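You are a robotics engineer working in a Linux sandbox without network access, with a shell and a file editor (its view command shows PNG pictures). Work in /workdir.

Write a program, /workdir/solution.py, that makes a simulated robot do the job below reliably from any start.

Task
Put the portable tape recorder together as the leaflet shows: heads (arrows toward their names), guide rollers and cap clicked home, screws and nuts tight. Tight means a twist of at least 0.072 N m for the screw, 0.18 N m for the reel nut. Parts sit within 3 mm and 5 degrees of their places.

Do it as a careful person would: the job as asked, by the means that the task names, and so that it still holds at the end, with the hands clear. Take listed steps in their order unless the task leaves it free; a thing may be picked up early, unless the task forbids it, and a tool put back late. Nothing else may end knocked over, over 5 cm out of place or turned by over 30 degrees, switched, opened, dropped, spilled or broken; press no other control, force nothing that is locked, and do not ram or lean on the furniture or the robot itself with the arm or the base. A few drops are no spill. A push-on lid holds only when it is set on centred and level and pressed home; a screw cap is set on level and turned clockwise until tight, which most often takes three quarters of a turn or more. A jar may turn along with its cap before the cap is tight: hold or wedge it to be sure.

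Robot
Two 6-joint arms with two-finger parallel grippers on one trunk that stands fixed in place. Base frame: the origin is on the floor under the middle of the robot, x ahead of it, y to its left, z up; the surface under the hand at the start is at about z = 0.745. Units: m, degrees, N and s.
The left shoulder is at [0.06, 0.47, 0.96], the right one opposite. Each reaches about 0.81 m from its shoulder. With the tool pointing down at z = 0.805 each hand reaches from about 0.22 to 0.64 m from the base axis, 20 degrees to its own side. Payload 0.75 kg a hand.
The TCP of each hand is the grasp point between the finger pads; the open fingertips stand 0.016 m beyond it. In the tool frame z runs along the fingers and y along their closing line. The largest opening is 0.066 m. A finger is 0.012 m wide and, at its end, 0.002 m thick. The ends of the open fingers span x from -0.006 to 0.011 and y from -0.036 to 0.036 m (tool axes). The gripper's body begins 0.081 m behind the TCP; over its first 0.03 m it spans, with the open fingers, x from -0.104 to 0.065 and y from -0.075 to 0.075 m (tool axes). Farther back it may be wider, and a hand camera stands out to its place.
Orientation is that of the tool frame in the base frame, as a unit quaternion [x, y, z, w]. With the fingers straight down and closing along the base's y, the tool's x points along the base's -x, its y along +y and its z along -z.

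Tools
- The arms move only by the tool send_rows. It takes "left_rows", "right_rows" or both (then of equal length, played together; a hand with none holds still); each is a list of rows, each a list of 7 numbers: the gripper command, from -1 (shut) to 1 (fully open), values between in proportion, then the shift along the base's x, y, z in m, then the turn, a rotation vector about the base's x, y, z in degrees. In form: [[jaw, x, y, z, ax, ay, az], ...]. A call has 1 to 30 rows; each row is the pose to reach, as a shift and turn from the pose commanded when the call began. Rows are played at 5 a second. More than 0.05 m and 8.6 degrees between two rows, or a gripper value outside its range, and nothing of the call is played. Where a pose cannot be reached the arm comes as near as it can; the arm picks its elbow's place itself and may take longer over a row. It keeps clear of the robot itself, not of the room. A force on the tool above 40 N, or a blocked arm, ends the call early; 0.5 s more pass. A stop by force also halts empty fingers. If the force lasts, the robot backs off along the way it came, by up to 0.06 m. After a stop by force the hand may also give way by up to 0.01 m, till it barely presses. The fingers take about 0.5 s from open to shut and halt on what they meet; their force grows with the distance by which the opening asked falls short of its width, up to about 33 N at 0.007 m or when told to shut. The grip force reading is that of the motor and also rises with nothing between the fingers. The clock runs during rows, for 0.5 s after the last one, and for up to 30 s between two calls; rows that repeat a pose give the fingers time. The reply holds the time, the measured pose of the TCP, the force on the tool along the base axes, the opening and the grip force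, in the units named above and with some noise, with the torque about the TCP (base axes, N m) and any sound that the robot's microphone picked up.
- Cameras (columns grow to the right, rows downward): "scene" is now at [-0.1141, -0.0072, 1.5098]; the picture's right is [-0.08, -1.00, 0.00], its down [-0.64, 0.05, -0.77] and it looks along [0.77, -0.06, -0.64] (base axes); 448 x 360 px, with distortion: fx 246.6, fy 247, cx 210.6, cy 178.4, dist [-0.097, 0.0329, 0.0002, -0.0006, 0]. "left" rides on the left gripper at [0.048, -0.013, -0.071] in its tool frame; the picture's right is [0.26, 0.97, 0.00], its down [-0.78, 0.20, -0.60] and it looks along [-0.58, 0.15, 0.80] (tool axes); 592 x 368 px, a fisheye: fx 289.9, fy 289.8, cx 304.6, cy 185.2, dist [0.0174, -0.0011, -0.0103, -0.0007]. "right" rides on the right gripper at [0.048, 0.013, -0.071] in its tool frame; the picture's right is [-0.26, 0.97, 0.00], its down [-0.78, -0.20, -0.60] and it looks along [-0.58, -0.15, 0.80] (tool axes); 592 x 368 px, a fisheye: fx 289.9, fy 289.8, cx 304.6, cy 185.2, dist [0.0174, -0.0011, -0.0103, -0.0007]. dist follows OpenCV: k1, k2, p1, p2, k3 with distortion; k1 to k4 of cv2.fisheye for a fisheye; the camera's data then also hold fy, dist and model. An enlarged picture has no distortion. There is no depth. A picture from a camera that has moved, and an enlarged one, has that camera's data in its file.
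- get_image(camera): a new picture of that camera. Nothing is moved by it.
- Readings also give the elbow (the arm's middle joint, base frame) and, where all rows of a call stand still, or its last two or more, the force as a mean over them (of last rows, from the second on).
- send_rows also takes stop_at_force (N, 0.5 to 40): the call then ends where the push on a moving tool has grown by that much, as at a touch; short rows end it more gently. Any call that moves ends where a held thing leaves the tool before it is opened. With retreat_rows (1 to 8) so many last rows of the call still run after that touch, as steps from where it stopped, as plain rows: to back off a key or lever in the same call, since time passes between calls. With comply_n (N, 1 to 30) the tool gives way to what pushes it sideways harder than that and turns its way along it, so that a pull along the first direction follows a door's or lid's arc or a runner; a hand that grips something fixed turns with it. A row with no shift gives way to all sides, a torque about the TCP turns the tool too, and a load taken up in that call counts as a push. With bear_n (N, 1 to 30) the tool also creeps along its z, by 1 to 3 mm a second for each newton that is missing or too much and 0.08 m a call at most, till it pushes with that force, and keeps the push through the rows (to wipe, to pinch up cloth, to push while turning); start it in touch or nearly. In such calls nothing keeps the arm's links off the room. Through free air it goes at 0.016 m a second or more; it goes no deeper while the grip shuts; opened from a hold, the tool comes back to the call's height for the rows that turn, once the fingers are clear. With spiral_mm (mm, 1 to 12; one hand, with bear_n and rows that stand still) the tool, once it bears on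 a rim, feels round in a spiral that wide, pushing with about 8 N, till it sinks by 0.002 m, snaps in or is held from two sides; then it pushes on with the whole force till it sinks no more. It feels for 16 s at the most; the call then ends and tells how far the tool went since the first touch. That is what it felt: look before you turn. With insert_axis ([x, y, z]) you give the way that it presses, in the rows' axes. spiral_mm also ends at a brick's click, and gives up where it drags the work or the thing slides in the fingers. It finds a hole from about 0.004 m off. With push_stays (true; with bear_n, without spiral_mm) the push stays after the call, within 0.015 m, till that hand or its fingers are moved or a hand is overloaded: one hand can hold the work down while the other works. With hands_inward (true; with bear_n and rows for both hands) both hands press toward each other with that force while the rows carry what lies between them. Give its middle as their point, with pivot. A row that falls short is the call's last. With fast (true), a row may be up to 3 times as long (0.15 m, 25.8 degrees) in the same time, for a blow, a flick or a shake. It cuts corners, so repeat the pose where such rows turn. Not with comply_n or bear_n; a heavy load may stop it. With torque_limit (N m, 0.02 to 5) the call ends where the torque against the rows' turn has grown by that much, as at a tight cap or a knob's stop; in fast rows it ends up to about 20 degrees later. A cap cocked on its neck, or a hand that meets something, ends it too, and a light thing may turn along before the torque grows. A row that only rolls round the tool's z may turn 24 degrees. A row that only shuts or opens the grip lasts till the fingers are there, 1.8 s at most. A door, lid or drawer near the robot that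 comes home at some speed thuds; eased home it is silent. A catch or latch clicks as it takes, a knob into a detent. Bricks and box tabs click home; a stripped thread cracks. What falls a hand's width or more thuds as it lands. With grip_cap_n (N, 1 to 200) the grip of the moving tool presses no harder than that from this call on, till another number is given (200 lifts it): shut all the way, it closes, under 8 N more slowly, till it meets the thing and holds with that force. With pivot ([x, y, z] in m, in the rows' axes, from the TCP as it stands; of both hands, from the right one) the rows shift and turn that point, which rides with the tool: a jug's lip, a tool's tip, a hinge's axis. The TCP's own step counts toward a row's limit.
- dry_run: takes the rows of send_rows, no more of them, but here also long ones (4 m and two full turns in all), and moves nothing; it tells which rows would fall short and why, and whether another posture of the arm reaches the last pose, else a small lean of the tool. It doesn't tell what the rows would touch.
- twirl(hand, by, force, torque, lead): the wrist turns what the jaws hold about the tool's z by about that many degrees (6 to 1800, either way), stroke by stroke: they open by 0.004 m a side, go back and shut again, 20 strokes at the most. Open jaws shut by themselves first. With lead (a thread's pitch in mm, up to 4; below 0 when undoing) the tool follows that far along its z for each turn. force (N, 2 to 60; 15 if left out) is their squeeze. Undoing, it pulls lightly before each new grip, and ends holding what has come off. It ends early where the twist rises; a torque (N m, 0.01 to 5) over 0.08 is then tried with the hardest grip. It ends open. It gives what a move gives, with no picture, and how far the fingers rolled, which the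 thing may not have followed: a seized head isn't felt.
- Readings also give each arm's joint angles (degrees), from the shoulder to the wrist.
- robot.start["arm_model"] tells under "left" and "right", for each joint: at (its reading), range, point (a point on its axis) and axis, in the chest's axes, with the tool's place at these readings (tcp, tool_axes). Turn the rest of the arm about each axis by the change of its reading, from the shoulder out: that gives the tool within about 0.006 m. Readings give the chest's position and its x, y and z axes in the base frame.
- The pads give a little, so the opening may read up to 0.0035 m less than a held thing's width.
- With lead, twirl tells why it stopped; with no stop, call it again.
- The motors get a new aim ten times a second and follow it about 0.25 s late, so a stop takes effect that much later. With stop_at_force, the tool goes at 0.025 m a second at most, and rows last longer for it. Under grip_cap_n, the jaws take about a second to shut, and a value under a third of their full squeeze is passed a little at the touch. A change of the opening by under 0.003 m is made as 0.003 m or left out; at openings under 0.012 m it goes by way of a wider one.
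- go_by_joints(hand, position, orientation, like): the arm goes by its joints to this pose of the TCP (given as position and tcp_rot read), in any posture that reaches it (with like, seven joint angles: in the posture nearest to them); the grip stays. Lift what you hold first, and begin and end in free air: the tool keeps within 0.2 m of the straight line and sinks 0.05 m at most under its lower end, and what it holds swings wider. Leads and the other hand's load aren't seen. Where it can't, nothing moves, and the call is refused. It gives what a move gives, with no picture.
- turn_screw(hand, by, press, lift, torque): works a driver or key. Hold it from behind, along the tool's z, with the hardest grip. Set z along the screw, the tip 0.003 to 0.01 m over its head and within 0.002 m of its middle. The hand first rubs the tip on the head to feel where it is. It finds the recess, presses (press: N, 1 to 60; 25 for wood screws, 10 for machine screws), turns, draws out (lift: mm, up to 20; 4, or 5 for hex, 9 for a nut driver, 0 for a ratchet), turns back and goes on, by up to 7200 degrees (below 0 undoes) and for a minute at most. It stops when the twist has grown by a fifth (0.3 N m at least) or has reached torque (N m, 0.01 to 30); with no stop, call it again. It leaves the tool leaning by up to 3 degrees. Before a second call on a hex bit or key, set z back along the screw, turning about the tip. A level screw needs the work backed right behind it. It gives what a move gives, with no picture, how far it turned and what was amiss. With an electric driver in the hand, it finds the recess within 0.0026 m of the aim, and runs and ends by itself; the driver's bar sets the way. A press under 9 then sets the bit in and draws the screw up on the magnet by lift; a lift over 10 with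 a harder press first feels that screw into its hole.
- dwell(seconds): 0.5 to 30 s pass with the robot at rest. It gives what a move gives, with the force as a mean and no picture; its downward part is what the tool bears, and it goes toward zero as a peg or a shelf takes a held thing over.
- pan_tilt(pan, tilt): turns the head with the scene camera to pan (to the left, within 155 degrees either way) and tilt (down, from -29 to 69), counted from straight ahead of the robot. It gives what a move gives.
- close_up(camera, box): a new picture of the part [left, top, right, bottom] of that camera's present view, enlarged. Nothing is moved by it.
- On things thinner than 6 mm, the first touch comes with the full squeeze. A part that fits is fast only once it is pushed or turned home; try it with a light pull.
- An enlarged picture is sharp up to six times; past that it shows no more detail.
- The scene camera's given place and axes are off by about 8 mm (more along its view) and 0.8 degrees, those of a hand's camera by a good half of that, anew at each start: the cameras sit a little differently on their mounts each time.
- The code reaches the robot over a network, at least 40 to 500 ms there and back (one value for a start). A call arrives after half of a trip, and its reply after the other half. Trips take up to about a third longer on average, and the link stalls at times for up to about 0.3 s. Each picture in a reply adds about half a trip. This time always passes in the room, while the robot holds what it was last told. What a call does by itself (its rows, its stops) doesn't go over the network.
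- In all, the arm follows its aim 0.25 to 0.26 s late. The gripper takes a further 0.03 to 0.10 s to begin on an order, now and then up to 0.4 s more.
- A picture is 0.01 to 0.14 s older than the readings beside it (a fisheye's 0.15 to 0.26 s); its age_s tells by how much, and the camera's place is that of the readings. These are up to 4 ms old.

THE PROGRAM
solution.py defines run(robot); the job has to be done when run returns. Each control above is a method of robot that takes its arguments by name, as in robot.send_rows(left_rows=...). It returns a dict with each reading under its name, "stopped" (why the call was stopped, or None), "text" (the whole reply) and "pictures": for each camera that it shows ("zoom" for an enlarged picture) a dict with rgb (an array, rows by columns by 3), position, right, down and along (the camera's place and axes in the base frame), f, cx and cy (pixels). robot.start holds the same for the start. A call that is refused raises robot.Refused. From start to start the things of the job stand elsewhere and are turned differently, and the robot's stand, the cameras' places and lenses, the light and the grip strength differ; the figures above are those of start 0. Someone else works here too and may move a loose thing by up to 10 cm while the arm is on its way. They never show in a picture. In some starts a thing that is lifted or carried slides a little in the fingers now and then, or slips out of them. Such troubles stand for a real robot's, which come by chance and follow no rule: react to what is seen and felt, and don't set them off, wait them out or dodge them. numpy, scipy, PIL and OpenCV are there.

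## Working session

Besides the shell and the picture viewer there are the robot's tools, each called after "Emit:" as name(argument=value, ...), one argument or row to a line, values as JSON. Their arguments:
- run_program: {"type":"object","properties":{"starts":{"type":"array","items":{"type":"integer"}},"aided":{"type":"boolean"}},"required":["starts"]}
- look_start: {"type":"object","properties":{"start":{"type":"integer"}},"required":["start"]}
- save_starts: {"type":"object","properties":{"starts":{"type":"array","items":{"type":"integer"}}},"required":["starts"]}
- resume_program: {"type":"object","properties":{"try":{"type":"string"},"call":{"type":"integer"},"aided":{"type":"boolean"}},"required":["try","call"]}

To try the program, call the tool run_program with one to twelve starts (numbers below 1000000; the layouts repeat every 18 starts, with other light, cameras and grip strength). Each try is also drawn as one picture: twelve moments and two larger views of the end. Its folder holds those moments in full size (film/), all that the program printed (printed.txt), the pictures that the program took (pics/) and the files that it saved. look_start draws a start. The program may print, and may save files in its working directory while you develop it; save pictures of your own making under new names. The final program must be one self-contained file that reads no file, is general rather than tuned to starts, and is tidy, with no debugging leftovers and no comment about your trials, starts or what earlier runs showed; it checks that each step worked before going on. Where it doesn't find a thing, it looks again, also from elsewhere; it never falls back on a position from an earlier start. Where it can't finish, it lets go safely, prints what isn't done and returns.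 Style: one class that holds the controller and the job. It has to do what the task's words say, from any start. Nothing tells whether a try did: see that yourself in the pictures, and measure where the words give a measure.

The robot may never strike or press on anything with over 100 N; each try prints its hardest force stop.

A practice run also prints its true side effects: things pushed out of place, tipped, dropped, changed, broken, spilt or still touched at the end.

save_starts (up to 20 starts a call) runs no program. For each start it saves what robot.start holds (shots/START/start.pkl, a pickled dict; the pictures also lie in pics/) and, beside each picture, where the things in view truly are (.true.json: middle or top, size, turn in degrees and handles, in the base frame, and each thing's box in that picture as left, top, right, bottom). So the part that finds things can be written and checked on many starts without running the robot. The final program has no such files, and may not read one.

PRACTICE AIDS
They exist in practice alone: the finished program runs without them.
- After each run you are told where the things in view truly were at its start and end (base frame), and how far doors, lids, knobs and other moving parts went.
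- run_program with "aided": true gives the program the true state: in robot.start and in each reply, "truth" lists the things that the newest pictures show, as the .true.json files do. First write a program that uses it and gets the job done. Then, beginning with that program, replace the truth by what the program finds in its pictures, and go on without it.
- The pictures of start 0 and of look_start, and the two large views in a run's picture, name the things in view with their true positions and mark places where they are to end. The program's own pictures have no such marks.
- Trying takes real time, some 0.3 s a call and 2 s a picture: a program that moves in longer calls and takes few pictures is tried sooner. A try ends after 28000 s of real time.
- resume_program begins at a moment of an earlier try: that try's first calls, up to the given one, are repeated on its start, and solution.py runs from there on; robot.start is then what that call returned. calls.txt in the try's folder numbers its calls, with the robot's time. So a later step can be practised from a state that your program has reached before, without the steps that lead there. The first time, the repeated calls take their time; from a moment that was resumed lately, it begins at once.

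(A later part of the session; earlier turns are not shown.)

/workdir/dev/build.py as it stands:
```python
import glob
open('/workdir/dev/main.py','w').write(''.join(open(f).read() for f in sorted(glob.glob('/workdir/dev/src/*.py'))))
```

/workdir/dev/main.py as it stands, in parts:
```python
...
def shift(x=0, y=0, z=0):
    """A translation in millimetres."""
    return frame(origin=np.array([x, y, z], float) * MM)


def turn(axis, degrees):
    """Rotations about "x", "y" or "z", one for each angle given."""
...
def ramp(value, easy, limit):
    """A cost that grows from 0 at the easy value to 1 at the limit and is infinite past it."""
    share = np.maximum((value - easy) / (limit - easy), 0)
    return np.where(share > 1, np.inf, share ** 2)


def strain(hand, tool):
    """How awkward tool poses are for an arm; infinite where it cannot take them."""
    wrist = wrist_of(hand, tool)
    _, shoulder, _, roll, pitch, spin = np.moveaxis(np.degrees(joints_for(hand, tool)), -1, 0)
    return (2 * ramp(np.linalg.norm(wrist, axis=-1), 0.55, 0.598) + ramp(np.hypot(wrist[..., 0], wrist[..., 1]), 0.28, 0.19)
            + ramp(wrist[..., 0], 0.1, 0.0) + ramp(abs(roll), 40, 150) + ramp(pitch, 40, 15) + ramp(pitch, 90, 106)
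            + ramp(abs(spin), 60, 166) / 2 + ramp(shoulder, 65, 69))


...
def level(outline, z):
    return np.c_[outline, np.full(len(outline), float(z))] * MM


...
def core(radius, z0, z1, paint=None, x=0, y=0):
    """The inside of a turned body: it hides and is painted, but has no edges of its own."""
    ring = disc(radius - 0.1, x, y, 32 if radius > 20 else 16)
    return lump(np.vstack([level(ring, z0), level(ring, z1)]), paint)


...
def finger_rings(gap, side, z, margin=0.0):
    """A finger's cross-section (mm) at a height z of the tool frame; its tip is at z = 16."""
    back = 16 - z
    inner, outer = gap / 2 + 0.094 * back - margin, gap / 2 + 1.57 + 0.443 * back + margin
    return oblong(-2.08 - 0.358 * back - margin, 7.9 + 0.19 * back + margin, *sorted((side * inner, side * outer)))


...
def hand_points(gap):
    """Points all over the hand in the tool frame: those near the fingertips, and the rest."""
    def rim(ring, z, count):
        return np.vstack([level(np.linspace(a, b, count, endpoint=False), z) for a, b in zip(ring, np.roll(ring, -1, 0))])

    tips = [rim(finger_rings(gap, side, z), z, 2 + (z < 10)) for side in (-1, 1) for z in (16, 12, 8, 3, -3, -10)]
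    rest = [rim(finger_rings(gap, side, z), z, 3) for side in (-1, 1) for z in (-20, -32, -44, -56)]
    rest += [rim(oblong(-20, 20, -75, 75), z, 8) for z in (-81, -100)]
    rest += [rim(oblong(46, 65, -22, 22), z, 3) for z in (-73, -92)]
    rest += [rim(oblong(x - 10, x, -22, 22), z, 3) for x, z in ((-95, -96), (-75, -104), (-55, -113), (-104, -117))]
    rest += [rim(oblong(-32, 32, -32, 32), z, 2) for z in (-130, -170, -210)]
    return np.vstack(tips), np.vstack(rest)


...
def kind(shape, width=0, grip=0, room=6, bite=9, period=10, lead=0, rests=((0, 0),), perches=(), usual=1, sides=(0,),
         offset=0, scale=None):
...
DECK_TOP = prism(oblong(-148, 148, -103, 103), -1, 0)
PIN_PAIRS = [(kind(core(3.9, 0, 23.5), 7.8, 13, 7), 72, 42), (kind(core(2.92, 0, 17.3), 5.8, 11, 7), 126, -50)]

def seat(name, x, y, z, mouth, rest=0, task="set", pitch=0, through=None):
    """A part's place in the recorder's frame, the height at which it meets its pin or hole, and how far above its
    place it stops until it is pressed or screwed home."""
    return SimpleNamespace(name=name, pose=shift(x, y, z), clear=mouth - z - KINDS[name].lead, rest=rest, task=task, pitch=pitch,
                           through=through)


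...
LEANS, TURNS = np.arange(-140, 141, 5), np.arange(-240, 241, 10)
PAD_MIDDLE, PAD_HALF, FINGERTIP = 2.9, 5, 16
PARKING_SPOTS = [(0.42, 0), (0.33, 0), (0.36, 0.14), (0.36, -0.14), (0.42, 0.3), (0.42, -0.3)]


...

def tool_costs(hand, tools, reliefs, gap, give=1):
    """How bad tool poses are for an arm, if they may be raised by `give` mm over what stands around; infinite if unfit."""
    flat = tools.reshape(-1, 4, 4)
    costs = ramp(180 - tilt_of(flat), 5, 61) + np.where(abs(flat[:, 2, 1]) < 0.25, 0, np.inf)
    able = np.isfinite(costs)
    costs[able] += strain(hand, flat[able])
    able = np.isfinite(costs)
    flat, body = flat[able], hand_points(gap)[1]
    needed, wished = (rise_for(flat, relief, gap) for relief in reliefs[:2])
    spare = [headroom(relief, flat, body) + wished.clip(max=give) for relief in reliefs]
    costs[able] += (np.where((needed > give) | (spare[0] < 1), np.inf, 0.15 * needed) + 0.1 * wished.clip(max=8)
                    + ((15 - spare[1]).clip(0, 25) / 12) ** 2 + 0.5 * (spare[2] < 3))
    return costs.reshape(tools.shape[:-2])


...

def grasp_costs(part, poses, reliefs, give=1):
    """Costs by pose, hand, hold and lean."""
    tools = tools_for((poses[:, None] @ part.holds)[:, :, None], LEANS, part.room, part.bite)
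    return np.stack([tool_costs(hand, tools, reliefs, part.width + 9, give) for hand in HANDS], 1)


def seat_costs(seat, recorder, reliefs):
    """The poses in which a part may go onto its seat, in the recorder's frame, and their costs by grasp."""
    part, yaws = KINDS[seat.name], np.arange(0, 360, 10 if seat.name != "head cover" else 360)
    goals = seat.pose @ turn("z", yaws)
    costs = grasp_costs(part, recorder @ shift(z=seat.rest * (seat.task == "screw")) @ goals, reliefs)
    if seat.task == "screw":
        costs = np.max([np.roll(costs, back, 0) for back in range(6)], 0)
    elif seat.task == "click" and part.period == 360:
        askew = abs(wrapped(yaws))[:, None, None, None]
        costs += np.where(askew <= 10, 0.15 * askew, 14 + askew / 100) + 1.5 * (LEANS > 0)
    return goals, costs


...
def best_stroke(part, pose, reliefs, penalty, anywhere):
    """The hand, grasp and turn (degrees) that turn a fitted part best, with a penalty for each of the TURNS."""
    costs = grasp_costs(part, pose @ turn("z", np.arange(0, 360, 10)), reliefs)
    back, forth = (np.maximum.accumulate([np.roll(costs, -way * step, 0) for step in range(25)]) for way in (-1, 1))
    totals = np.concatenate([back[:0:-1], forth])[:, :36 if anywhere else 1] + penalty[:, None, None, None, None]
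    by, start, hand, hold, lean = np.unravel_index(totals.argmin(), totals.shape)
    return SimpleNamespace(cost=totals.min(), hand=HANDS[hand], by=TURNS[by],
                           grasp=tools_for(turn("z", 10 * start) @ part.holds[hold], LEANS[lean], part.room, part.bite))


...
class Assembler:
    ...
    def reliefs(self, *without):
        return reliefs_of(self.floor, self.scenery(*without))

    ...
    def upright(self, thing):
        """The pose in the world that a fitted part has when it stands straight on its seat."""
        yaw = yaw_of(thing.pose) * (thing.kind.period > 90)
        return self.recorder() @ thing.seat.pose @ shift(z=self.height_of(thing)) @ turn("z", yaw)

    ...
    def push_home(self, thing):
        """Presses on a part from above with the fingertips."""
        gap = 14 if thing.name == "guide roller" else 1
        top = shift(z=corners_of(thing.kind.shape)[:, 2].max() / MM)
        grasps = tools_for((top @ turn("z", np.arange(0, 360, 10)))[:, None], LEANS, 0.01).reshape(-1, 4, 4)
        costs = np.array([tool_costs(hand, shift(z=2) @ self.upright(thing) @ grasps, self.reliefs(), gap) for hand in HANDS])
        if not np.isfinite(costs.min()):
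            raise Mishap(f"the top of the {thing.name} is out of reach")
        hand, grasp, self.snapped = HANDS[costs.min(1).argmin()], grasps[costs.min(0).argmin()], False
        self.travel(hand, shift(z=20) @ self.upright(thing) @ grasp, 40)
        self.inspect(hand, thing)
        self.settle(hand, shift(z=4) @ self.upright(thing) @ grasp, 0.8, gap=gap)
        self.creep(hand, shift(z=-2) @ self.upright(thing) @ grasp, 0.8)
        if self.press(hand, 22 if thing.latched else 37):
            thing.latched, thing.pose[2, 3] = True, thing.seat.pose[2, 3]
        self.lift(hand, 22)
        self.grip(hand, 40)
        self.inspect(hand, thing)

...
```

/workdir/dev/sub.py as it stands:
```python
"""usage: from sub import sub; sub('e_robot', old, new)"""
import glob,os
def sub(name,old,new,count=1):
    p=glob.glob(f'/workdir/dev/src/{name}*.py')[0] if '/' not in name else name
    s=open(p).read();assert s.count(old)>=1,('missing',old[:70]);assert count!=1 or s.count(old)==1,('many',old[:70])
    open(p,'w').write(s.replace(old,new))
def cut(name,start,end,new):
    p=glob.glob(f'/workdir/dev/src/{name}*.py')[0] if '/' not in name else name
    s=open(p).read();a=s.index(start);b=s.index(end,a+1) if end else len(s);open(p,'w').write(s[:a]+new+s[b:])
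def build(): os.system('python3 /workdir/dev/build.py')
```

```bash
cd /workdir/dev; cat t_reach.py; cat t_plan.py; python3 - <<'E'
from sub import *
sub('a_geom','''def strain(hand, tool):
    """How awkward tool poses are for an arm; infinite where it cannot take them."""''','''def strain(hand, tool, push=0):
    """How awkward tool poses are for an arm that is to push down (N) in them; infinite where it cannot take them."""''')
sub('a_geom','''+ ramp(abs(spin), 60, 166) / 2 + ramp(shoulder, 65, 69))''','''+ ramp(abs(spin) + 400 / (pitch + 1), 65, 171) / 2 + ramp(shoulder + push / 7, 65, 69))''')
sub('b_shapes','''    """Points all over the hand in the tool frame: those near the fingertips, and the rest."""
    def rim(ring, z, count):
        return np.vstack([level(np.linspace(a, b, count, endpoint=False), z) for a, b in zip(ring, np.roll(ring, -1, 0))])

    tips = [rim(finger_rings(gap, side, z), z, 2 + (z < 10)) for side in (-1, 1) for z in (16, 12, 8, 3, -3, -10)]
    rest = [rim(finger_rings(gap, side, z), z, 3) for side in (-1, 1) for z in (-20, -32, -44, -56)]
''','''    """Points all over the hand in the tool frame, as it shuts by 10 mm: those near the fingertips, and the rest."""
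    def rim(ring, z, count):
        return np.vstack([level(np.linspace(a, b, count, endpoint=False), z) for a, b in zip(ring, np.roll(ring, -1, 0))])

    def finger(side, z, count):
        opened, shut = (finger_rings(each, side, z) for each in (gap, max(gap - 10, 0)))
        return rim(np.where(abs(opened) == abs(opened[:, 1]).min(), shut, opened), z, count)

    tips = [finger(side, z, 2 + (z < 10)) for side in (-1, 1) for z in (16, 12, 8, 3, -3, -10)]
    rest = [finger(side, z, 3) for side in (-1, 1) for z in (-20, -32, -44, -56)]
''')
E
grep -n 'finger_rings\|hand_points' src/*.py
```

```text
from t_plan import *
def seat_table(R,verbose=True):
    s=main.Assembler.__new__(main.Assembler);s.surveyed=R;s.errors=np.zeros(36);s.floor=np.full(MAP_SIZE,TABLE,np.float32);s.things=[];out=[]
    for seat in SEATS:
        th=loose_thing(seat.name,seat.pose.copy(),TABLE);rel=s.reliefs();goals,costs=seat_costs(seat,s.recorder(),rel);t='%.1f'%costs.min()
        if seat.task=='screw':
            st=best_stroke(th.kind,R@seat.pose,rel,np.where(TURNS < 0, 200 / abs(TURNS + 0.01), np.inf),True);t+='(%d)'%st.by
        out.append(t);th.seat=seat;s.things.append(th)
    return out
def rec_of(k):
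    t=[x for x in truth_of(k) if 'tape' in x['name']][0];return t
if __name__=='__main__':
  for k in range(int(sys.argv[1]),18,2):
    t=rec_of(k);R=frame(origin=(t['centre'][0],t['centre'][1],TABLE+DECK))@turn('z',t['yaw'])
    print(k,np.round(t['centre'],3),t['yaw'],*seat_table(R),flush=True)
from t_surv import *
class Stop(Exception): pass
def assembler(tag):
    v=head_view(tag);found=pickle.load(open(f'/tmp/hv/r_{tag}.pkl','rb'))['found']
    for n,p,m in found:
        v.stuff&=~silhouette(v,placed(lumps(THINGS[n].shape),p),11 if THINGS[n].radius>.025 else 5)
    s=main.Assembler.__new__(main.Assembler);s.surveyed=v.R;s.errors=np.zeros(36);s.floor,s.bare=floor_of(v,v.table);s.things=[loose_thing(n,p,TABLE) for n,p,m in found];s.held=None;s.view=v
    return s
if __name__=='__main__':
  k,n=map(int,sys.argv[1:3])
  for tag in (sys.argv[3:] or TAGS)[k::n]:
    s=assembler(tag);out=[];t0=time.process_time()
    for seat in SEATS:
        if seat.name=='head cover':
            th=next(t for t in s.things if t.name==seat.name)
            for spot in sorted(carry(th.pose,[(0,side*.08,0) for side in(-1,1)]),key=lambda p:p[0]):
                hand=HANDS[int(spot[1]<0)];G=[];s.travel=lambda h,g,gap:G.append(g)
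                try: s.hover(hand,spot,backs=(130,170))
                except Mishap: out.append('nohover');continue
                sg=1 if hand=='right' else -1
                cam=G[0]@frame(np.array([[-.26*sg,.97,0],[-.78,-.2*sg,-.6],[-.58,-.15*sg,.8]]).T,(.048,.013*sg,-.071));e=carry(inv(th.pose),cam[:3,3])
                hem=carry(th.pose,level(np.c_[np.linspace(-60,60,40),np.full(40,16.5*np.sign(e[1]))],0));p=carry(inv(cam),hem);px=p[:,:2]/p[:,2:]*290+(304,185)
                ok=~hidden(hem,cam[:3,3],placed(fingers_shape(66,75,1),G[0])+s.scenery(th))&(px>(120,10)).all(1)&(px<(490,358)).all(1)
                out.append('(%.2f,%d)'%((abs(e[1])-.0165)/e[2],ok.sum()))
        opts=[]
        for th in s.things:
            if th.name==seat.name and not th.seat:
                rel=s.reliefs(th);goals,costs=seat_costs(seat,s.recorder(),rel);opts.append((first_leg(th.kind,th.pose,s.recorder()@goals,costs,rel,s.bare),th))
        if not opts: out.append('MISSING');continue
        leg,th=min(opts,key=lambda o:o[0].cost);out.append('%.0f%s'%(leg.cost,'' if leg.last else '*'));th.seat=seat;th.pose=seat.pose.copy()
    print(tag,v.s if (v:=s.view) else 0,'%.0fs'%(time.process_time()-t0),*out,flush=True)
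src/b_shapes.py:175:def finger_rings(gap, side, z, margin=0.0):
src/b_shapes.py:184:        level(finger_rings(gap, side, 16 - length, margin), 16 - length),
src/b_shapes.py:185:        level(finger_rings(gap, side, 16, margin), 16 + margin), rims=(False, True), creases=False)]
src/b_shapes.py:188:def hand_points(gap):
src/b_shapes.py:194:        opened, shut = (finger_rings(each, side, z) for each in (gap, max(gap - 10, 0)))
src/d_plan.py:50:    return np.maximum(-headroom(relief, tools, hand_points(gap)[0]), 0)
src/d_plan.py:60:    flat, body = flat[able], hand_points(gap)[1]
src/e_robot.py:243:        points = np.vstack(hand_points(50) + ((carry(self.held.pose, footprint(self.held.kind)),) if self.held else ()))
```

```bash
cd /workdir/dev; python3 - <<'E'
from sub import *
sub('b_shapes','''    def finger(side, z, count):
        opened, shut = (finger_rings(each, side, z) for each in (gap, max(gap - 10, 0)))
        return rim(np.where(abs(opened) == abs(opened[:, 1]).min(), shut, opened), z, count)

    tips = [finger(side, z, 2 + (z < 10)) for side in (-1, 1) for z in (16, 12, 8, 3, -3, -10)]
    rest = [finger(side, z, 3) for side in (-1, 1) for z in (-20, -32, -44, -56)]
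''','''    tips = [rim(finger_rings(gap, side, z, shutting=10), z, 2 + (z < 10)) for side in (-1, 1) for z in (16, 12, 8, 3, -3, -10)]
    rest = [rim(finger_rings(gap, side, z, shutting=10), z, 3) for side in (-1, 1) for z in (-20, -32, -44, -56)]
''')
sub('b_shapes','def finger_rings(gap, side, z, margin=0.0):','def finger_rings(gap, side, z, margin=0.0, shutting=0):')
sub('b_shapes','inner, outer = gap / 2 + 0.094 * back - margin,','inner, outer = max(gap - shutting, 0) / 2 + 0.094 * back - margin,')
sub('b_shapes','[(kind(core(3.9, 0, 23.5), 7.8, 13, 7), 72, 42), (kind(core(2.92, 0, 17.3), 5.8, 11, 7), 126, -50)]','[(kind(core(3.9, 0, 23.5), 7.8, 16, 12, 14), 72, 42), (kind(core(2.92, 0, 17.3), 5.8, 13, 10, 12), 126, -50)]')
sub('d_plan','def tool_costs(hand, tools, reliefs, gap, give=1):','def tool_costs(hand, tools, reliefs, gap, give=1, push=0):')
sub('d_plan','strain(hand, flat[able])','strain(hand, flat[able], push)')
sub('d_plan','def grasp_costs(part, poses, reliefs, give=1):','def grasp_costs(part, poses, reliefs, give=1, push=0):')
sub('d_plan','reliefs, part.width + 9, give) for hand','reliefs, part.width + 9, give, push) for hand')
sub('d_plan','''(seat.task == "screw")) @ goals, reliefs)''','''(seat.task == "screw")) @ goals, reliefs,
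                        push=CLICK * (seat.task == "click"))''')
sub('d_plan','''    costs = grasp_costs(part, pose @ turn("z", np.arange(0, 360, 10)), reliefs)
    back''','''    costs = grasp_costs(part, pose @ turn("z", np.arange(0, 360, 10)), reliefs, push=CLICK * (not anywhere))
    back''')
sub('d_plan','PAD_MIDDLE, PAD_HALF, FINGERTIP = 2.9, 5, 16\n','PAD_MIDDLE, PAD_HALF, FINGERTIP = 2.9, 5, 16\nCLICK = 32  # N\n')
sub('f_job','''        costs = np.array([tool_costs(hand, shift(z=2) @ self.upright(thing) @ grasps, self.reliefs(), gap) for hand in HANDS])''','''        tools = shift(z=2) @ self.upright(thing) @ grasps
        costs = np.array([tool_costs(hand, tools, self.reliefs(), gap, push=CLICK) for hand in HANDS])''')
build()
E
sed -i 's/np.inf),True);t+=/np.inf),True);t+=/' t_reach.py
(python3 t_reach.py 0 > /tmp/r0.txt & python3 t_reach.py 1 > /tmp/r1.txt; wait); sort -n /tmp/r0.txt /tmp/r1.txt
```

```text
0 [ 0.58 -0.11  0.8 ] -91.0 0.3 0.3 0.2 0.1 0.2(-90) 0.0(-230) 0.8 0.0 0.0 0.3 0.0 1.8 0.1 0.7 0.1 1.5(-60) 0.2(-90)
1 [0.55 0.01 0.8 ] -87.0 0.3 0.3 0.4 0.2 0.0(-150) 0.1(-110) 0.8 0.0 0.0 0.0 0.0 0.2 0.3 0.1 0.2 0.3(-100) 0.6(-90)
2 [ 0.51 -0.05  0.8 ] -90.0 0.3 0.2 0.2 0.1 0.0(-120) 0.0(-230) 0.7 0.0 0.0 0.0 0.0 0.3 0.1 0.2 0.0 0.6(-80) 0.1(-110)
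3 [ 0.54 -0.06  0.8 ] -81.0 0.3 0.2 0.2 0.1 0.1(-110) 0.0(-240) 0.8 0.0 0.0 0.0 0.0 0.5 0.1 0.3 0.1 0.9(-80) 0.2(-90)
4 [ 0.64 -0.07  0.8 ] 75.0 4.8 inf inf inf 0.9(-80) inf(-240) inf inf inf 0.2 inf 0.1 1.3 0.1 0.8 0.2(-100) 1.8(-50)
5 [0.52 0.05 0.8 ] -90.0 0.0 0.2 0.3 0.0 0.0(-240) 0.1(-120) 0.8 0.0 0.0 0.0 0.0 0.1 0.3 0.0 0.2 0.1(-110) 0.6(-80)
6 [ 0.59 -0.04  0.8 ] -92.0 0.8 0.6 0.4 0.6 0.2(-100) 0.1(-120) 0.6 0.0 0.0 0.1 0.0 1.7 0.4 0.7 0.3 1.8(-50) 0.5(-90)
7 [ 0.51 -0.05  0.8 ] -90.0 0.3 0.2 0.2 0.1 0.0(-120) 0.0(-230) 0.7 0.0 0.0 0.0 0.0 0.3 0.1 0.2 0.0 0.6(-80) 0.1(-110)
8 [0.54 0.02 0.8 ] -90.0 0.2 0.2 0.4 0.1 0.0(-240) 0.1(-110) 0.8 0.0 0.0 0.0 0.0 0.1 0.3 0.1 0.2 0.2(-90) 0.6(-80)
9 [ 0.56 -0.05  0.8 ] -86.0 0.5 0.3 0.2 0.3 0.2(-100) 0.0(-130) 0.8 0.0 0.0 0.1 0.0 0.8 0.2 0.5 0.1 1.1(-70) 0.3(-90)
10 [0.67 0.1  0.8 ] -94.0 0.8 0.5 1.0 1.9 0.1(-110) 0.7(-70) 2.8 0.9 0.5 0.1 0.9 1.7 inf 0.7 inf 1.7(-60) inf(-240)
11 [ 0.51 -0.    0.8 ] -91.0 0.2 0.3 0.3 0.1 0.0(-230) 0.0(-140) 0.8 0.0 0.0 0.0 0.0 0.1 0.1 0.1 0.1 0.2(-90) 0.2(-100)
12 [ 0.58 -0.03  0.8 ] -77.0 0.5 0.4 0.7 0.5 0.1(-110) 0.1(-110) 0.8 0.0 0.0 0.0 0.0 0.6 0.6 0.3 0.4 1.0(-80) 1.0(-80)
13 [0.52 0.02 0.8 ] -93.0 0.2 0.2 0.3 0.1 0.0(-240) 0.1(-120) 0.8 0.0 0.0 0.0 0.0 0.1 0.2 0.1 0.1 0.2(-90) 0.3(-90)
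14 [0.58 0.07 0.8 ] -93.0 0.2 0.3 0.5 0.2 0.0(-240) 0.2(-100) 1.0 0.1 0.1 0.0 0.1 0.2 1.4 0.2 0.8 0.3(-90) 2.1(-50)
15 [0.53 0.07 0.8 ] -91.0 0.0 0.2 0.2 0.0 0.0(-240) 0.1(-110) 0.9 0.0 0.0 0.0 0.0 0.1 0.6 0.0 0.4 0.1(-120) 0.9(-70)
16 [ 0.51 -0.07  0.8 ] -90.0 0.3 0.2 0.0 0.0 0.1(-120) 0.0(-240) 0.7 0.0 0.0 0.0 0.0 0.4 0.0 0.3 0.0 0.6(-70) 0.1(-130)
17 [ 0.53 -0.01  0.8 ] -93.0 0.2 0.3 0.3 0.2 0.0(-140) 0.0(-120) 0.8 0.0 0.0 0.0 0.0 0.3 0.1 0.2 0.1 0.4(-90) 0.2(-100)
```

```bash
cd /workdir/runs; for s in 104 72 35; do echo == $s; awk '/STROKE/{f=1} f' 028_start$s/log.txt | grep 'MEASURE\|wind' | awk '/wind/{printf "%s ",$3} /MEASURE/{print "| t",$1,$6,$7,$8,$9,$10}'; done
```

```text
== 104
| t 371 0.59 [ 0.7 -0.5 5.9]
0.139 0.105 0.091 0.101 | t 419 0.8 [ 0.7 -0.8 5.3]
0.108 0.086 0.090 0.045 | t 451 0.79 [ 0.5 -0.3 4.6]
0.063 0.112 0.079 0.084 | t 486 0.79 [ 0.8 -0.8 4.2]
0.070 0.092 0.086 0.081 | t 520 0.81 [ 0.7 -0.8 3.7]
0.109 0.119 0.121 0.046 | t 554 0.78 [ 0.9 -0.6 3.1]
0.124 0.131 0.123 0.120 | t 588 0.8 [ 0.8 -0.8 2.5]
0.096 0.116 0.109 0.049 | t 617 0.79 [ 0.5 -0.4 2.
== 72
| t 429 0.69 [ 0.2 -0.3 5.7]
0.094 0.077 0.065 0.077 | t 469 0.79 [ 0.6 -0.6 5.2]
0.149 0.093 0.121 0.105 | t 500 0.73 [ 0.7 -0.6 4.5]
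0.155 0.070 0.074 0.100 | t 530 0.75 [ 0.6 -0.5 4.1]
0.103 0.083 0.102 0.132 | t 564 0.78 [ 0.5 -0.5 3.2]
0.108 0.132 0.139 0.099 | t 596 0.79 [ 0.7 -0.5 2.5]
0.150 0.123 0.131 == 35
| t 273 0.66 [ 0.3 -0. 5.6]
0.132 0.064 0.144 0.097 | t 321 0.74 [ 0.8 -0.1 4.8]
0.104 0.164 0.149 0.089 | t 353 0.77 [ 0.7 -0. 3.7]
0.128 0.077 0.091 0.113 | t 391 0.79 [0.8 0. 2.6] yaw
0.152 0.161 0.094 0.105 | t 425 0.77 [0.8 0.1 1.5] yaw
0.142 0.108 0.158 0.116 | t 464 0.73 [0.5 0.4 0.2] yaw
0.109 0.381 0.470 0.397 | t 500 0.73 [ 0. -0.4 -0.1]
```

```bash
cd /workdir/dev; grep -n 'refuted' src/c_vision.py; sed -n '/^def match/,$p' src/c_vision.py
```

```text
436:def find_things(view, wanted, height, refuted=()):
456:                doubted = sum(other == name and np.linalg.norm(spot - result.pose[:3, 3]) < thing.radius for other, spot in refuted)
def match(view, thing, poses, reach):
    """Slides each of some poses with one middle over the level within reach (m): the best colour score and pose of each."""
    middle = carry(poses[0], thing.middle)
    depth = carry(inv(view.pose), middle)[2]
    zoom = min(18 * depth / (view.f * thing.radius) * max(1, thing.radius / 0.04) ** 0.5, 1)
    half = int(1.35 * thing.radius * view.f / depth * zoom) + 5
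    slide = int(np.ceil(reach * view.f / depth * zoom))
    corner, side = pixels(view, middle) - half / zoom, 2 * (half + slide) + 1
    warp = np.c_[zoom * np.eye(2), slide - zoom * corner]
    spectra, found, size = {}, [], (fft.next_fast_len(side, True),) * 2
    for pose in poses:
        total = np.zeros((size[0], size[1] // 2 + 1), np.complex64)
        for name, stencil in stencils(view, thing.shape, pose, corner, zoom, 2 * half + 1).items():
            if name not in spectra:
                spectra[name] = fft.rfft2(np.float32(cv2.warpAffine(view.paints[name], warp, (side, side), borderValue=60)) / 200 + 1e-4, size)
            total += spectra[name] * fft.rfft2(stencil, size).conj()
        _, best, _, at = cv2.minMaxLoc(fft.irfft2(total, size)[:2 * slide + 1, :2 * slide + 1].copy())
        there = ground(view, pixels(view, middle) + (np.array(at) - slide) / zoom, middle[2])
        found.append((best, frame(origin=there - middle) @ pose))
    return found


def find(view, thing, rests, place, reach, doubt, keep=0, expected=None):
    """The best account of a thing in one of some rests within reach of a place; doubt is in mm and degrees."""
    found, results = [], []
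    for index, rest in enumerate(rests):
        round_view = thing.period < 90 and abs(rest[2, 2]) > 0.9
        yaws = [0] if round_view else np.arange(0, 360 if thing.period < 90 else thing.period, 15 if thing.radius < 0.07 else 6)
        odd = 0.05 * (index >= thing.usual if expected is None else expected[2, :3] @ rest[2, :3] < 0.97) * (thing.period > 90)
        odd += 0.05 * (index >= len(thing.rests))
        found += [(score - odd, odd, pose) for score, pose in match(view, thing, frame(origin=place) @ turn("z", yaws) @ rest, reach)]
    found.sort(key=lambda each: -each[0])
    for score, odd, pose in found:
        if results and (score < max(found[0][0] - 0.15, 0.45) or len(results) > 13):
            break
        if all(np.linalg.norm(apart(pose, other.pose)[3:]) > 0.2 for other in results):
            middle = frame(origin=carry(pose, thing.middle))
            result = fit(view, thing.shape, pose, seen_from(inv(pose) @ middle, spread(*doubt)), keep)
            result.colour = match(view, thing, [result.pose], 0)[0][0] - odd
            results.append(result)
    points = max(np.mean([result.points for result in results]), 1)
    return max(results, key=lambda result: result.colour + 0.8 * (result.score - 0.5) * (result.points / points if thing.radius > 0.05 else 1))


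def candidates(view, thing, height, count):
    """Places on a level where a thing's main paint shows: so many that stand out, and each lone blob of a fit size."""
    main = max(lumps(thing.shape), key=lambda body: bool(body.paint) * np.ptp(body.points, axis=0).sum()).paint
    paint = np.float32(view.paints["deck" if thing is RECORDER else main] * view.stuff) / 200
    size = thing.scale * MM * view.f / np.linalg.norm(ground(view, view.size / 2, height) - view.pose[:3, 3])
    zoom = min(6 / size, 1)
    inside, around = (cv2.resize(each, None, fx=zoom, fy=zoom, interpolation=cv2.INTER_AREA) for each in (paint, np.float32(view.stuff)))
    contrast = cv2.GaussianBlur(inside, (0, 0), 0.6 * size * zoom) - 0.8 * cv2.GaussianBlur(around, (0, 0), 1.5 * size * zoom)
    _, blobs, stats, middles = cv2.connectedComponentsWithStats(np.uint8(view.stuff))
    areas, painted = stats[:, cv2.CC_STAT_AREA], np.bincount(blobs.ravel(), paint.ravel())
    spots = list(middles[(areas > 0.5 * size ** 2) & (areas < 9 * size ** 2) & (painted > 0.2 * areas)])
    for _ in range(count):
        _, peak, _, at = cv2.minMaxLoc(contrast)
        cv2.circle(contrast, at, int(1.5 * size * zoom), 0, -1)
        if peak > 0.03 and all(np.linalg.norm(spot - np.array(at) / zoom) > 0.6 * size for spot in spots):
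            spots.append((np.array(at) + 0.5) / zoom)
    return [np.r_[ground(view, spot, height + thing.rests[0][2, 3] + 5 * MM)[:2], height] for spot in spots]


def stitch(tiles, f=1200):
    """One picture from enlargements that a resting camera took."""
    corners = np.array([(np.array([(0, 0), tile["rgb"].shape[1::-1]]) - (tile["cx"], tile["cy"])) * f / tile["f"] for tile in tiles])
    low, size = corners[:, 0].min(0), np.ptp(corners, axis=(0, 1)).astype(int)
    total = np.zeros((size[1], size[0], 4), np.float32)
    for tile, corner in zip(tiles, corners[:, 0]):
        weight = np.minimum.outer(*(np.minimum(np.arange(n), np.arange(n)[::-1]) for n in tile["rgb"].shape[:2]))
        weight = weight.clip(0.01, 20)[..., None]
        layer = np.dstack([tile["rgb"] * weight, weight]).astype(np.float32)
        total += cv2.warpAffine(layer, np.c_[np.eye(2) * f / tile["f"], corner - low], tuple(size))
    return dict(tiles[0], rgb=np.uint8(total[..., :3] / total[..., 3:].clip(1e-6)), f=f, cx=-low[0], cy=-low[1])


def table_mask(view):
    """The pixels of the table top, with what lies on it."""
    bare = cv2.morphologyEx(np.uint8(view.lit_mat), cv2.MORPH_OPEN, np.ones((9, 9), np.uint8))
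    _, labels, stats, _ = cv2.connectedComponentsWithStats(bare)
    areas = stats[1:, cv2.CC_STAT_AREA]
    large = np.isin(labels, 1 + np.flatnonzero(areas > 0.1 * areas.max()))
    hull = cv2.fillConvexPoly(np.zeros_like(bare), cv2.convexHull(cv2.findNonZero(np.uint8(large))), 1)
    return cv2.erode(hull, np.ones((7, 7), np.uint8)) > 0


def overhead(view, mask):
    """A mask of pixels on the table's level as a mask of the cells of a relief."""
    square = np.float32([(200, 500), (600, 500), (600, 1000), (200, 1000)])
    spots = pixels(view, np.c_[square * MM + MAP_CORNER, np.full(4, TABLE)])
    return cv2.warpPerspective(np.uint8(mask), cv2.getPerspectiveTransform(np.float32(spots), square[:, ::-1].copy()), MAP_SIZE[::-1]) > 0


def floor_of(view, table):
    """The relief of what is left in a view when all known things are blanked, and the mask of its bare cells."""
    floor = np.full(MAP_SIZE, TABLE, np.float32)
    for mask, least, height in ((view.light > -0.25, 7, 0.02), (view.white, 35, 0.2)):
        floor[cv2.morphologyEx(np.uint8(overhead(view, view.stuff & mask)), cv2.MORPH_OPEN, np.ones((least, least), np.uint8)) > 0] = TABLE + height
    mat = overhead(view, table)
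    beside = cv2.distanceTransform(np.uint8(~mat), cv2.DIST_L2, 3) * (np.arange(MAP_SIZE[1]) < mat.any(0).argmax() + 20)
    for distance, height in SIDE_TABLE:
        floor[beside > distance] = height
    trunk = floor[:int((TRUNK_FRONT - MAP_CORNER[0]) / MM)]
    np.maximum(trunk, TRUNK_TOP, out=trunk)
    return floor, mat & (floor < TABLE + MM)


def closed_side(view, pose):
    """How strongly a view tells that the cover lies as its pose says (above 0) or the other way round (below 0).
    Its closed side darkens downward; its open side is darker, and darkest at the top."""
    eye = carry(inv(pose), view.pose[:3, 3])
    side = np.c_[np.linspace(-55, 55, 40), np.full(40, 16.5 * np.sign(eye[1]))]
    points = carry(pose, np.vstack([level(side, z) for z in (27, 22, 10, 5)]))
    spots = pixels(view, points)
    shown = (~hidden(points, view.pose[:3, 3], view.screens) & (abs(2 * spots - view.size) < view.size).all(1)).reshape(4, -1).all(0)
    if shown.sum() < 12 or abs(eye[1]) - 16.5 * MM < 0.15 * eye[2]:
        return 0
    light = cv2.remap(np.float32(view.light), np.float32(spots).reshape(4, -1, 2), None, cv2.INTER_LINEAR)
    upper, lower = np.median(light[:2, shown]), np.median(light[2:, shown])
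    return np.sign(eye[1]) * (upper - lower + 0.15 * upper + 0.15)


def wrong_shade(view, name, pose):
    """How surely (0 to 1) a head is too light to be the black one, or too dark to be the silver one."""
    sense = {"erase head": 1, "record head": -1}.get(name)
    body = silhouette(view, placed(THINGS[name].shape[:1], pose))
    return sigmoid(sense * (np.percentile(np.float32(view.light[body]), 25) + 0.68) / 0.12) if sense and body.any() else 0


def find_recorder(view):
    places = candidates(view, RECORDER, TABLE, 3)
    found = [find(view, RECORDER, RECORDER.rests, place, 0.12, (8, 2), 4) for place in places]
    return max(found, key=lambda result: result.colour + result.score, default=None)


def find_things(view, wanted, height, refuted=()):
    """The likeliest poses for a list of kinds' names. Large things and clear cases are settled first, and blanked."""
    things, missing, taken, tried = THINGS, list(wanted), [], {}
    large = sorted((name for name in things if things[name].radius > 0.025), key=lambda name: -things[name].radius)
    small = sorted(set(things) - set(large), key=lambda name: (things[name].period, name))
    rounds = [([name], 1.25) for name in large] + [(large, 0.95)] + [([name], 1.27) for name in small] + [(small, 1.1), (small, 0.85)]
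    for names, least in rounds:
        options, thorough = [], least < 1
        _, blobs, stats, _ = cv2.connectedComponentsWithStats(np.uint8(view.stuff))
        for name in (name for name in names if name in missing):
            thing = things[name]
            for place in candidates(view, thing, height, missing.count(name) + 3 * thorough):
                key = (name, thorough, *(place / 0.003).round())
                if key not in tried:
                    rests = thing.rests + thing.perches if thorough else thing.rests[:thing.usual]
                    tried[key] = find(view, thing, rests, place, 0.8 * thing.radius, ((2, 2, 1), (0.4, 0.4, 6)))
                result = tried[key]
                mask = silhouette(view, placed(lumps(thing.shape), result.pose), 3)
                labels, counts = np.unique(blobs[mask & view.stuff], return_counts=True)
                share = counts.sum() / max(stats[labels, cv2.CC_STAT_AREA].sum(), 1)
                doubted = sum(other == name and np.linalg.norm(spot - result.pose[:3, 3]) < thing.radius for other, spot in refuted)
                result.merit = result.colour + 0.4 * result.score + 0.3 * share - 0.15 * doubted
                result.merit -= 0.3 * wrong_shade(view, name, result.pose)
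                options += [(name, result, mask)] * int(result.merit > least)
        for name, result, mask in sorted(options, key=lambda option: -option[1].merit):
            if name in missing and view.stuff[mask].mean() > 0.3:
                missing.remove(name)
                taken.append((name, result))
                view.stuff &= ~silhouette(view, placed(lumps(things[name].shape), result.pose), 11 if name in large else 5)
                blank(view, mask)
    return taken
```

```bash
cd /workdir/runs; grep -v '##' 028_start72/log.txt | awk '$1>=80 && $1<=300' | grep 'TAKE\|rest\|things\|MISHAP\|look\|overview' | cut -c1-330 | head -40
```

```text
    83 look right -> v007
    83   things 0.74 block:1.49 emeel:1.39 emeel:1.37 reble:1.52 reble:1.46 hever:1.22 scver:1.22 guler:1.38 guler:1.32 piler:1.35 renut:1.32 renut:1.31 rocap:1.35 screw:1.38 screw:1.30 plead:1.33 reead:1.25 eread:1.23 caeve:1.16
    83 TAKE reel table right lean 40 cost 2.11 rise 0.0 last True end [632.7 -39.9 814.3] 39 0 tilts 40 40 cpu 37.17
   110 look right -> v008
   110   rest reel table NO 0.37 0.07 moved [-41.6  25.6   0.4] at [ 453.4 -346.3  751.9] tilt 0.01
   110 MISHAP reel table: the reel table is not where it was
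   110    in ['run', 'advance', 'insert', 'fetch', 'take', 'sight_resting', 'sight_resting']
   118 overview [1925  691] -> v009
   118   things 0.74 block:1.49 emeel:1.39 reble:1.46 hever:1.22 scver:1.22 reble:1.19 emeel:1.03 guler:1.38 guler:1.32 piler:1.34 renut:1.32 renut:1.31 rocap:1.34 screw:1.38 screw:1.27 plead:1.33 reead:1.25 eread:1.24 caeve:1.16
   118   things 0.81 
   118 TAKE reel table right lean 50 cost 2.1 rise 0.0 last True end [632.7 -39.9 814.3] -121 0 tilts 50 50 cpu 60.9
   152 look right -> v010
   152   rest reel table NO 0.46 0.46 moved [3.4 0.5 0.5] at [ 557.3 -431.8  752.5] tilt 0.57
   152 MISHAP reel table: the reel table is not where it was
   152    in ['run', 'advance', 'insert', 'fetch', 'take', 'sight_resting', 'sight_resting']
   160 overview [1925  691] -> v011
   160   things 0.74 block:1.49 emeel:1.39 reble:1.47 hever:1.22 scver:1.22 reble:1.03 emeel:1.03 guler:1.38 guler:1.32 piler:1.34 renut:1.31 renut:1.31 rocap:1.36 screw:1.38 screw:1.27 plead:1.32 eread:1.25 reead:1.23 caeve:1.15
   160   things 0.81 
   160 TAKE reel table right lean -40 cost 2.79 rise 0.0 last True end [632.7 -39.9 814.3] -151 0 tilts 40 40 cpu 86.57
   199 look right -> v012
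   199   rest reel table True 0.77 0.83 moved [ 3.1 -0.   0.2] at [ 557.1 -432.3  752.2] tilt 0.16
   203 look right -> v013
   217 look right -> v014
   220 look right -> v015
   248 look right -> v016
   248 TAKE empty reel left lean 50 cost 3.86 rise 0.0 last True end [632.2 -40.4 828.3] 29 0 tilts 50 50 cpu 90.68
   262 look left -> v017
   262   rest empty reel NO 0.41 0.19 moved [ 6.9 -9.2  1.2] at [646.7 397.  751.3] tilt 0.39
   262 MISHAP empty reel: the empty reel is not where it was
   262    in ['run', 'advance', 'insert', 'fetch', 'take', 'sight_resting', 'sight_resting']
   270 overview [1925  691] -> v018
   270   things 0.74 block:1.49 emeel:1.39 emeel:1.37 reble:1.47 hever:1.23 scver:1.22 guler:1.37 guler:1.32 piler:1.32 renut:1.32 renut:1.31 rocap:1.36 screw:1.38 screw:1.28 plead:1.32 reead:1.25 eread:1.25 caeve:1.13
   270   things 0.81 
   270 TAKE empty reel right lean 40 cost 1.32 rise 0.0 last True end [632.2 -40.4 828.3] 109 0 tilts 40 40 cpu 111.75
```

```bash
cd /workdir/runs/028_start72; python3 -c "
import cv2,numpy as np
ims=[cv2.resize(cv2.imread(f),(560,560)) for f in ('v010_right.jpg','v012_right.jpg','v017_left.jpg')]
h=cv2.imread('v011_head.jpg');h=cv2.resize(h,(1680,int(h.shape[0]*1680/h.shape[1])))
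cv2.imwrite('/tmp/m.png',np.vstack([np.hstack(ims),h]))"
```

```text
(no output)
```

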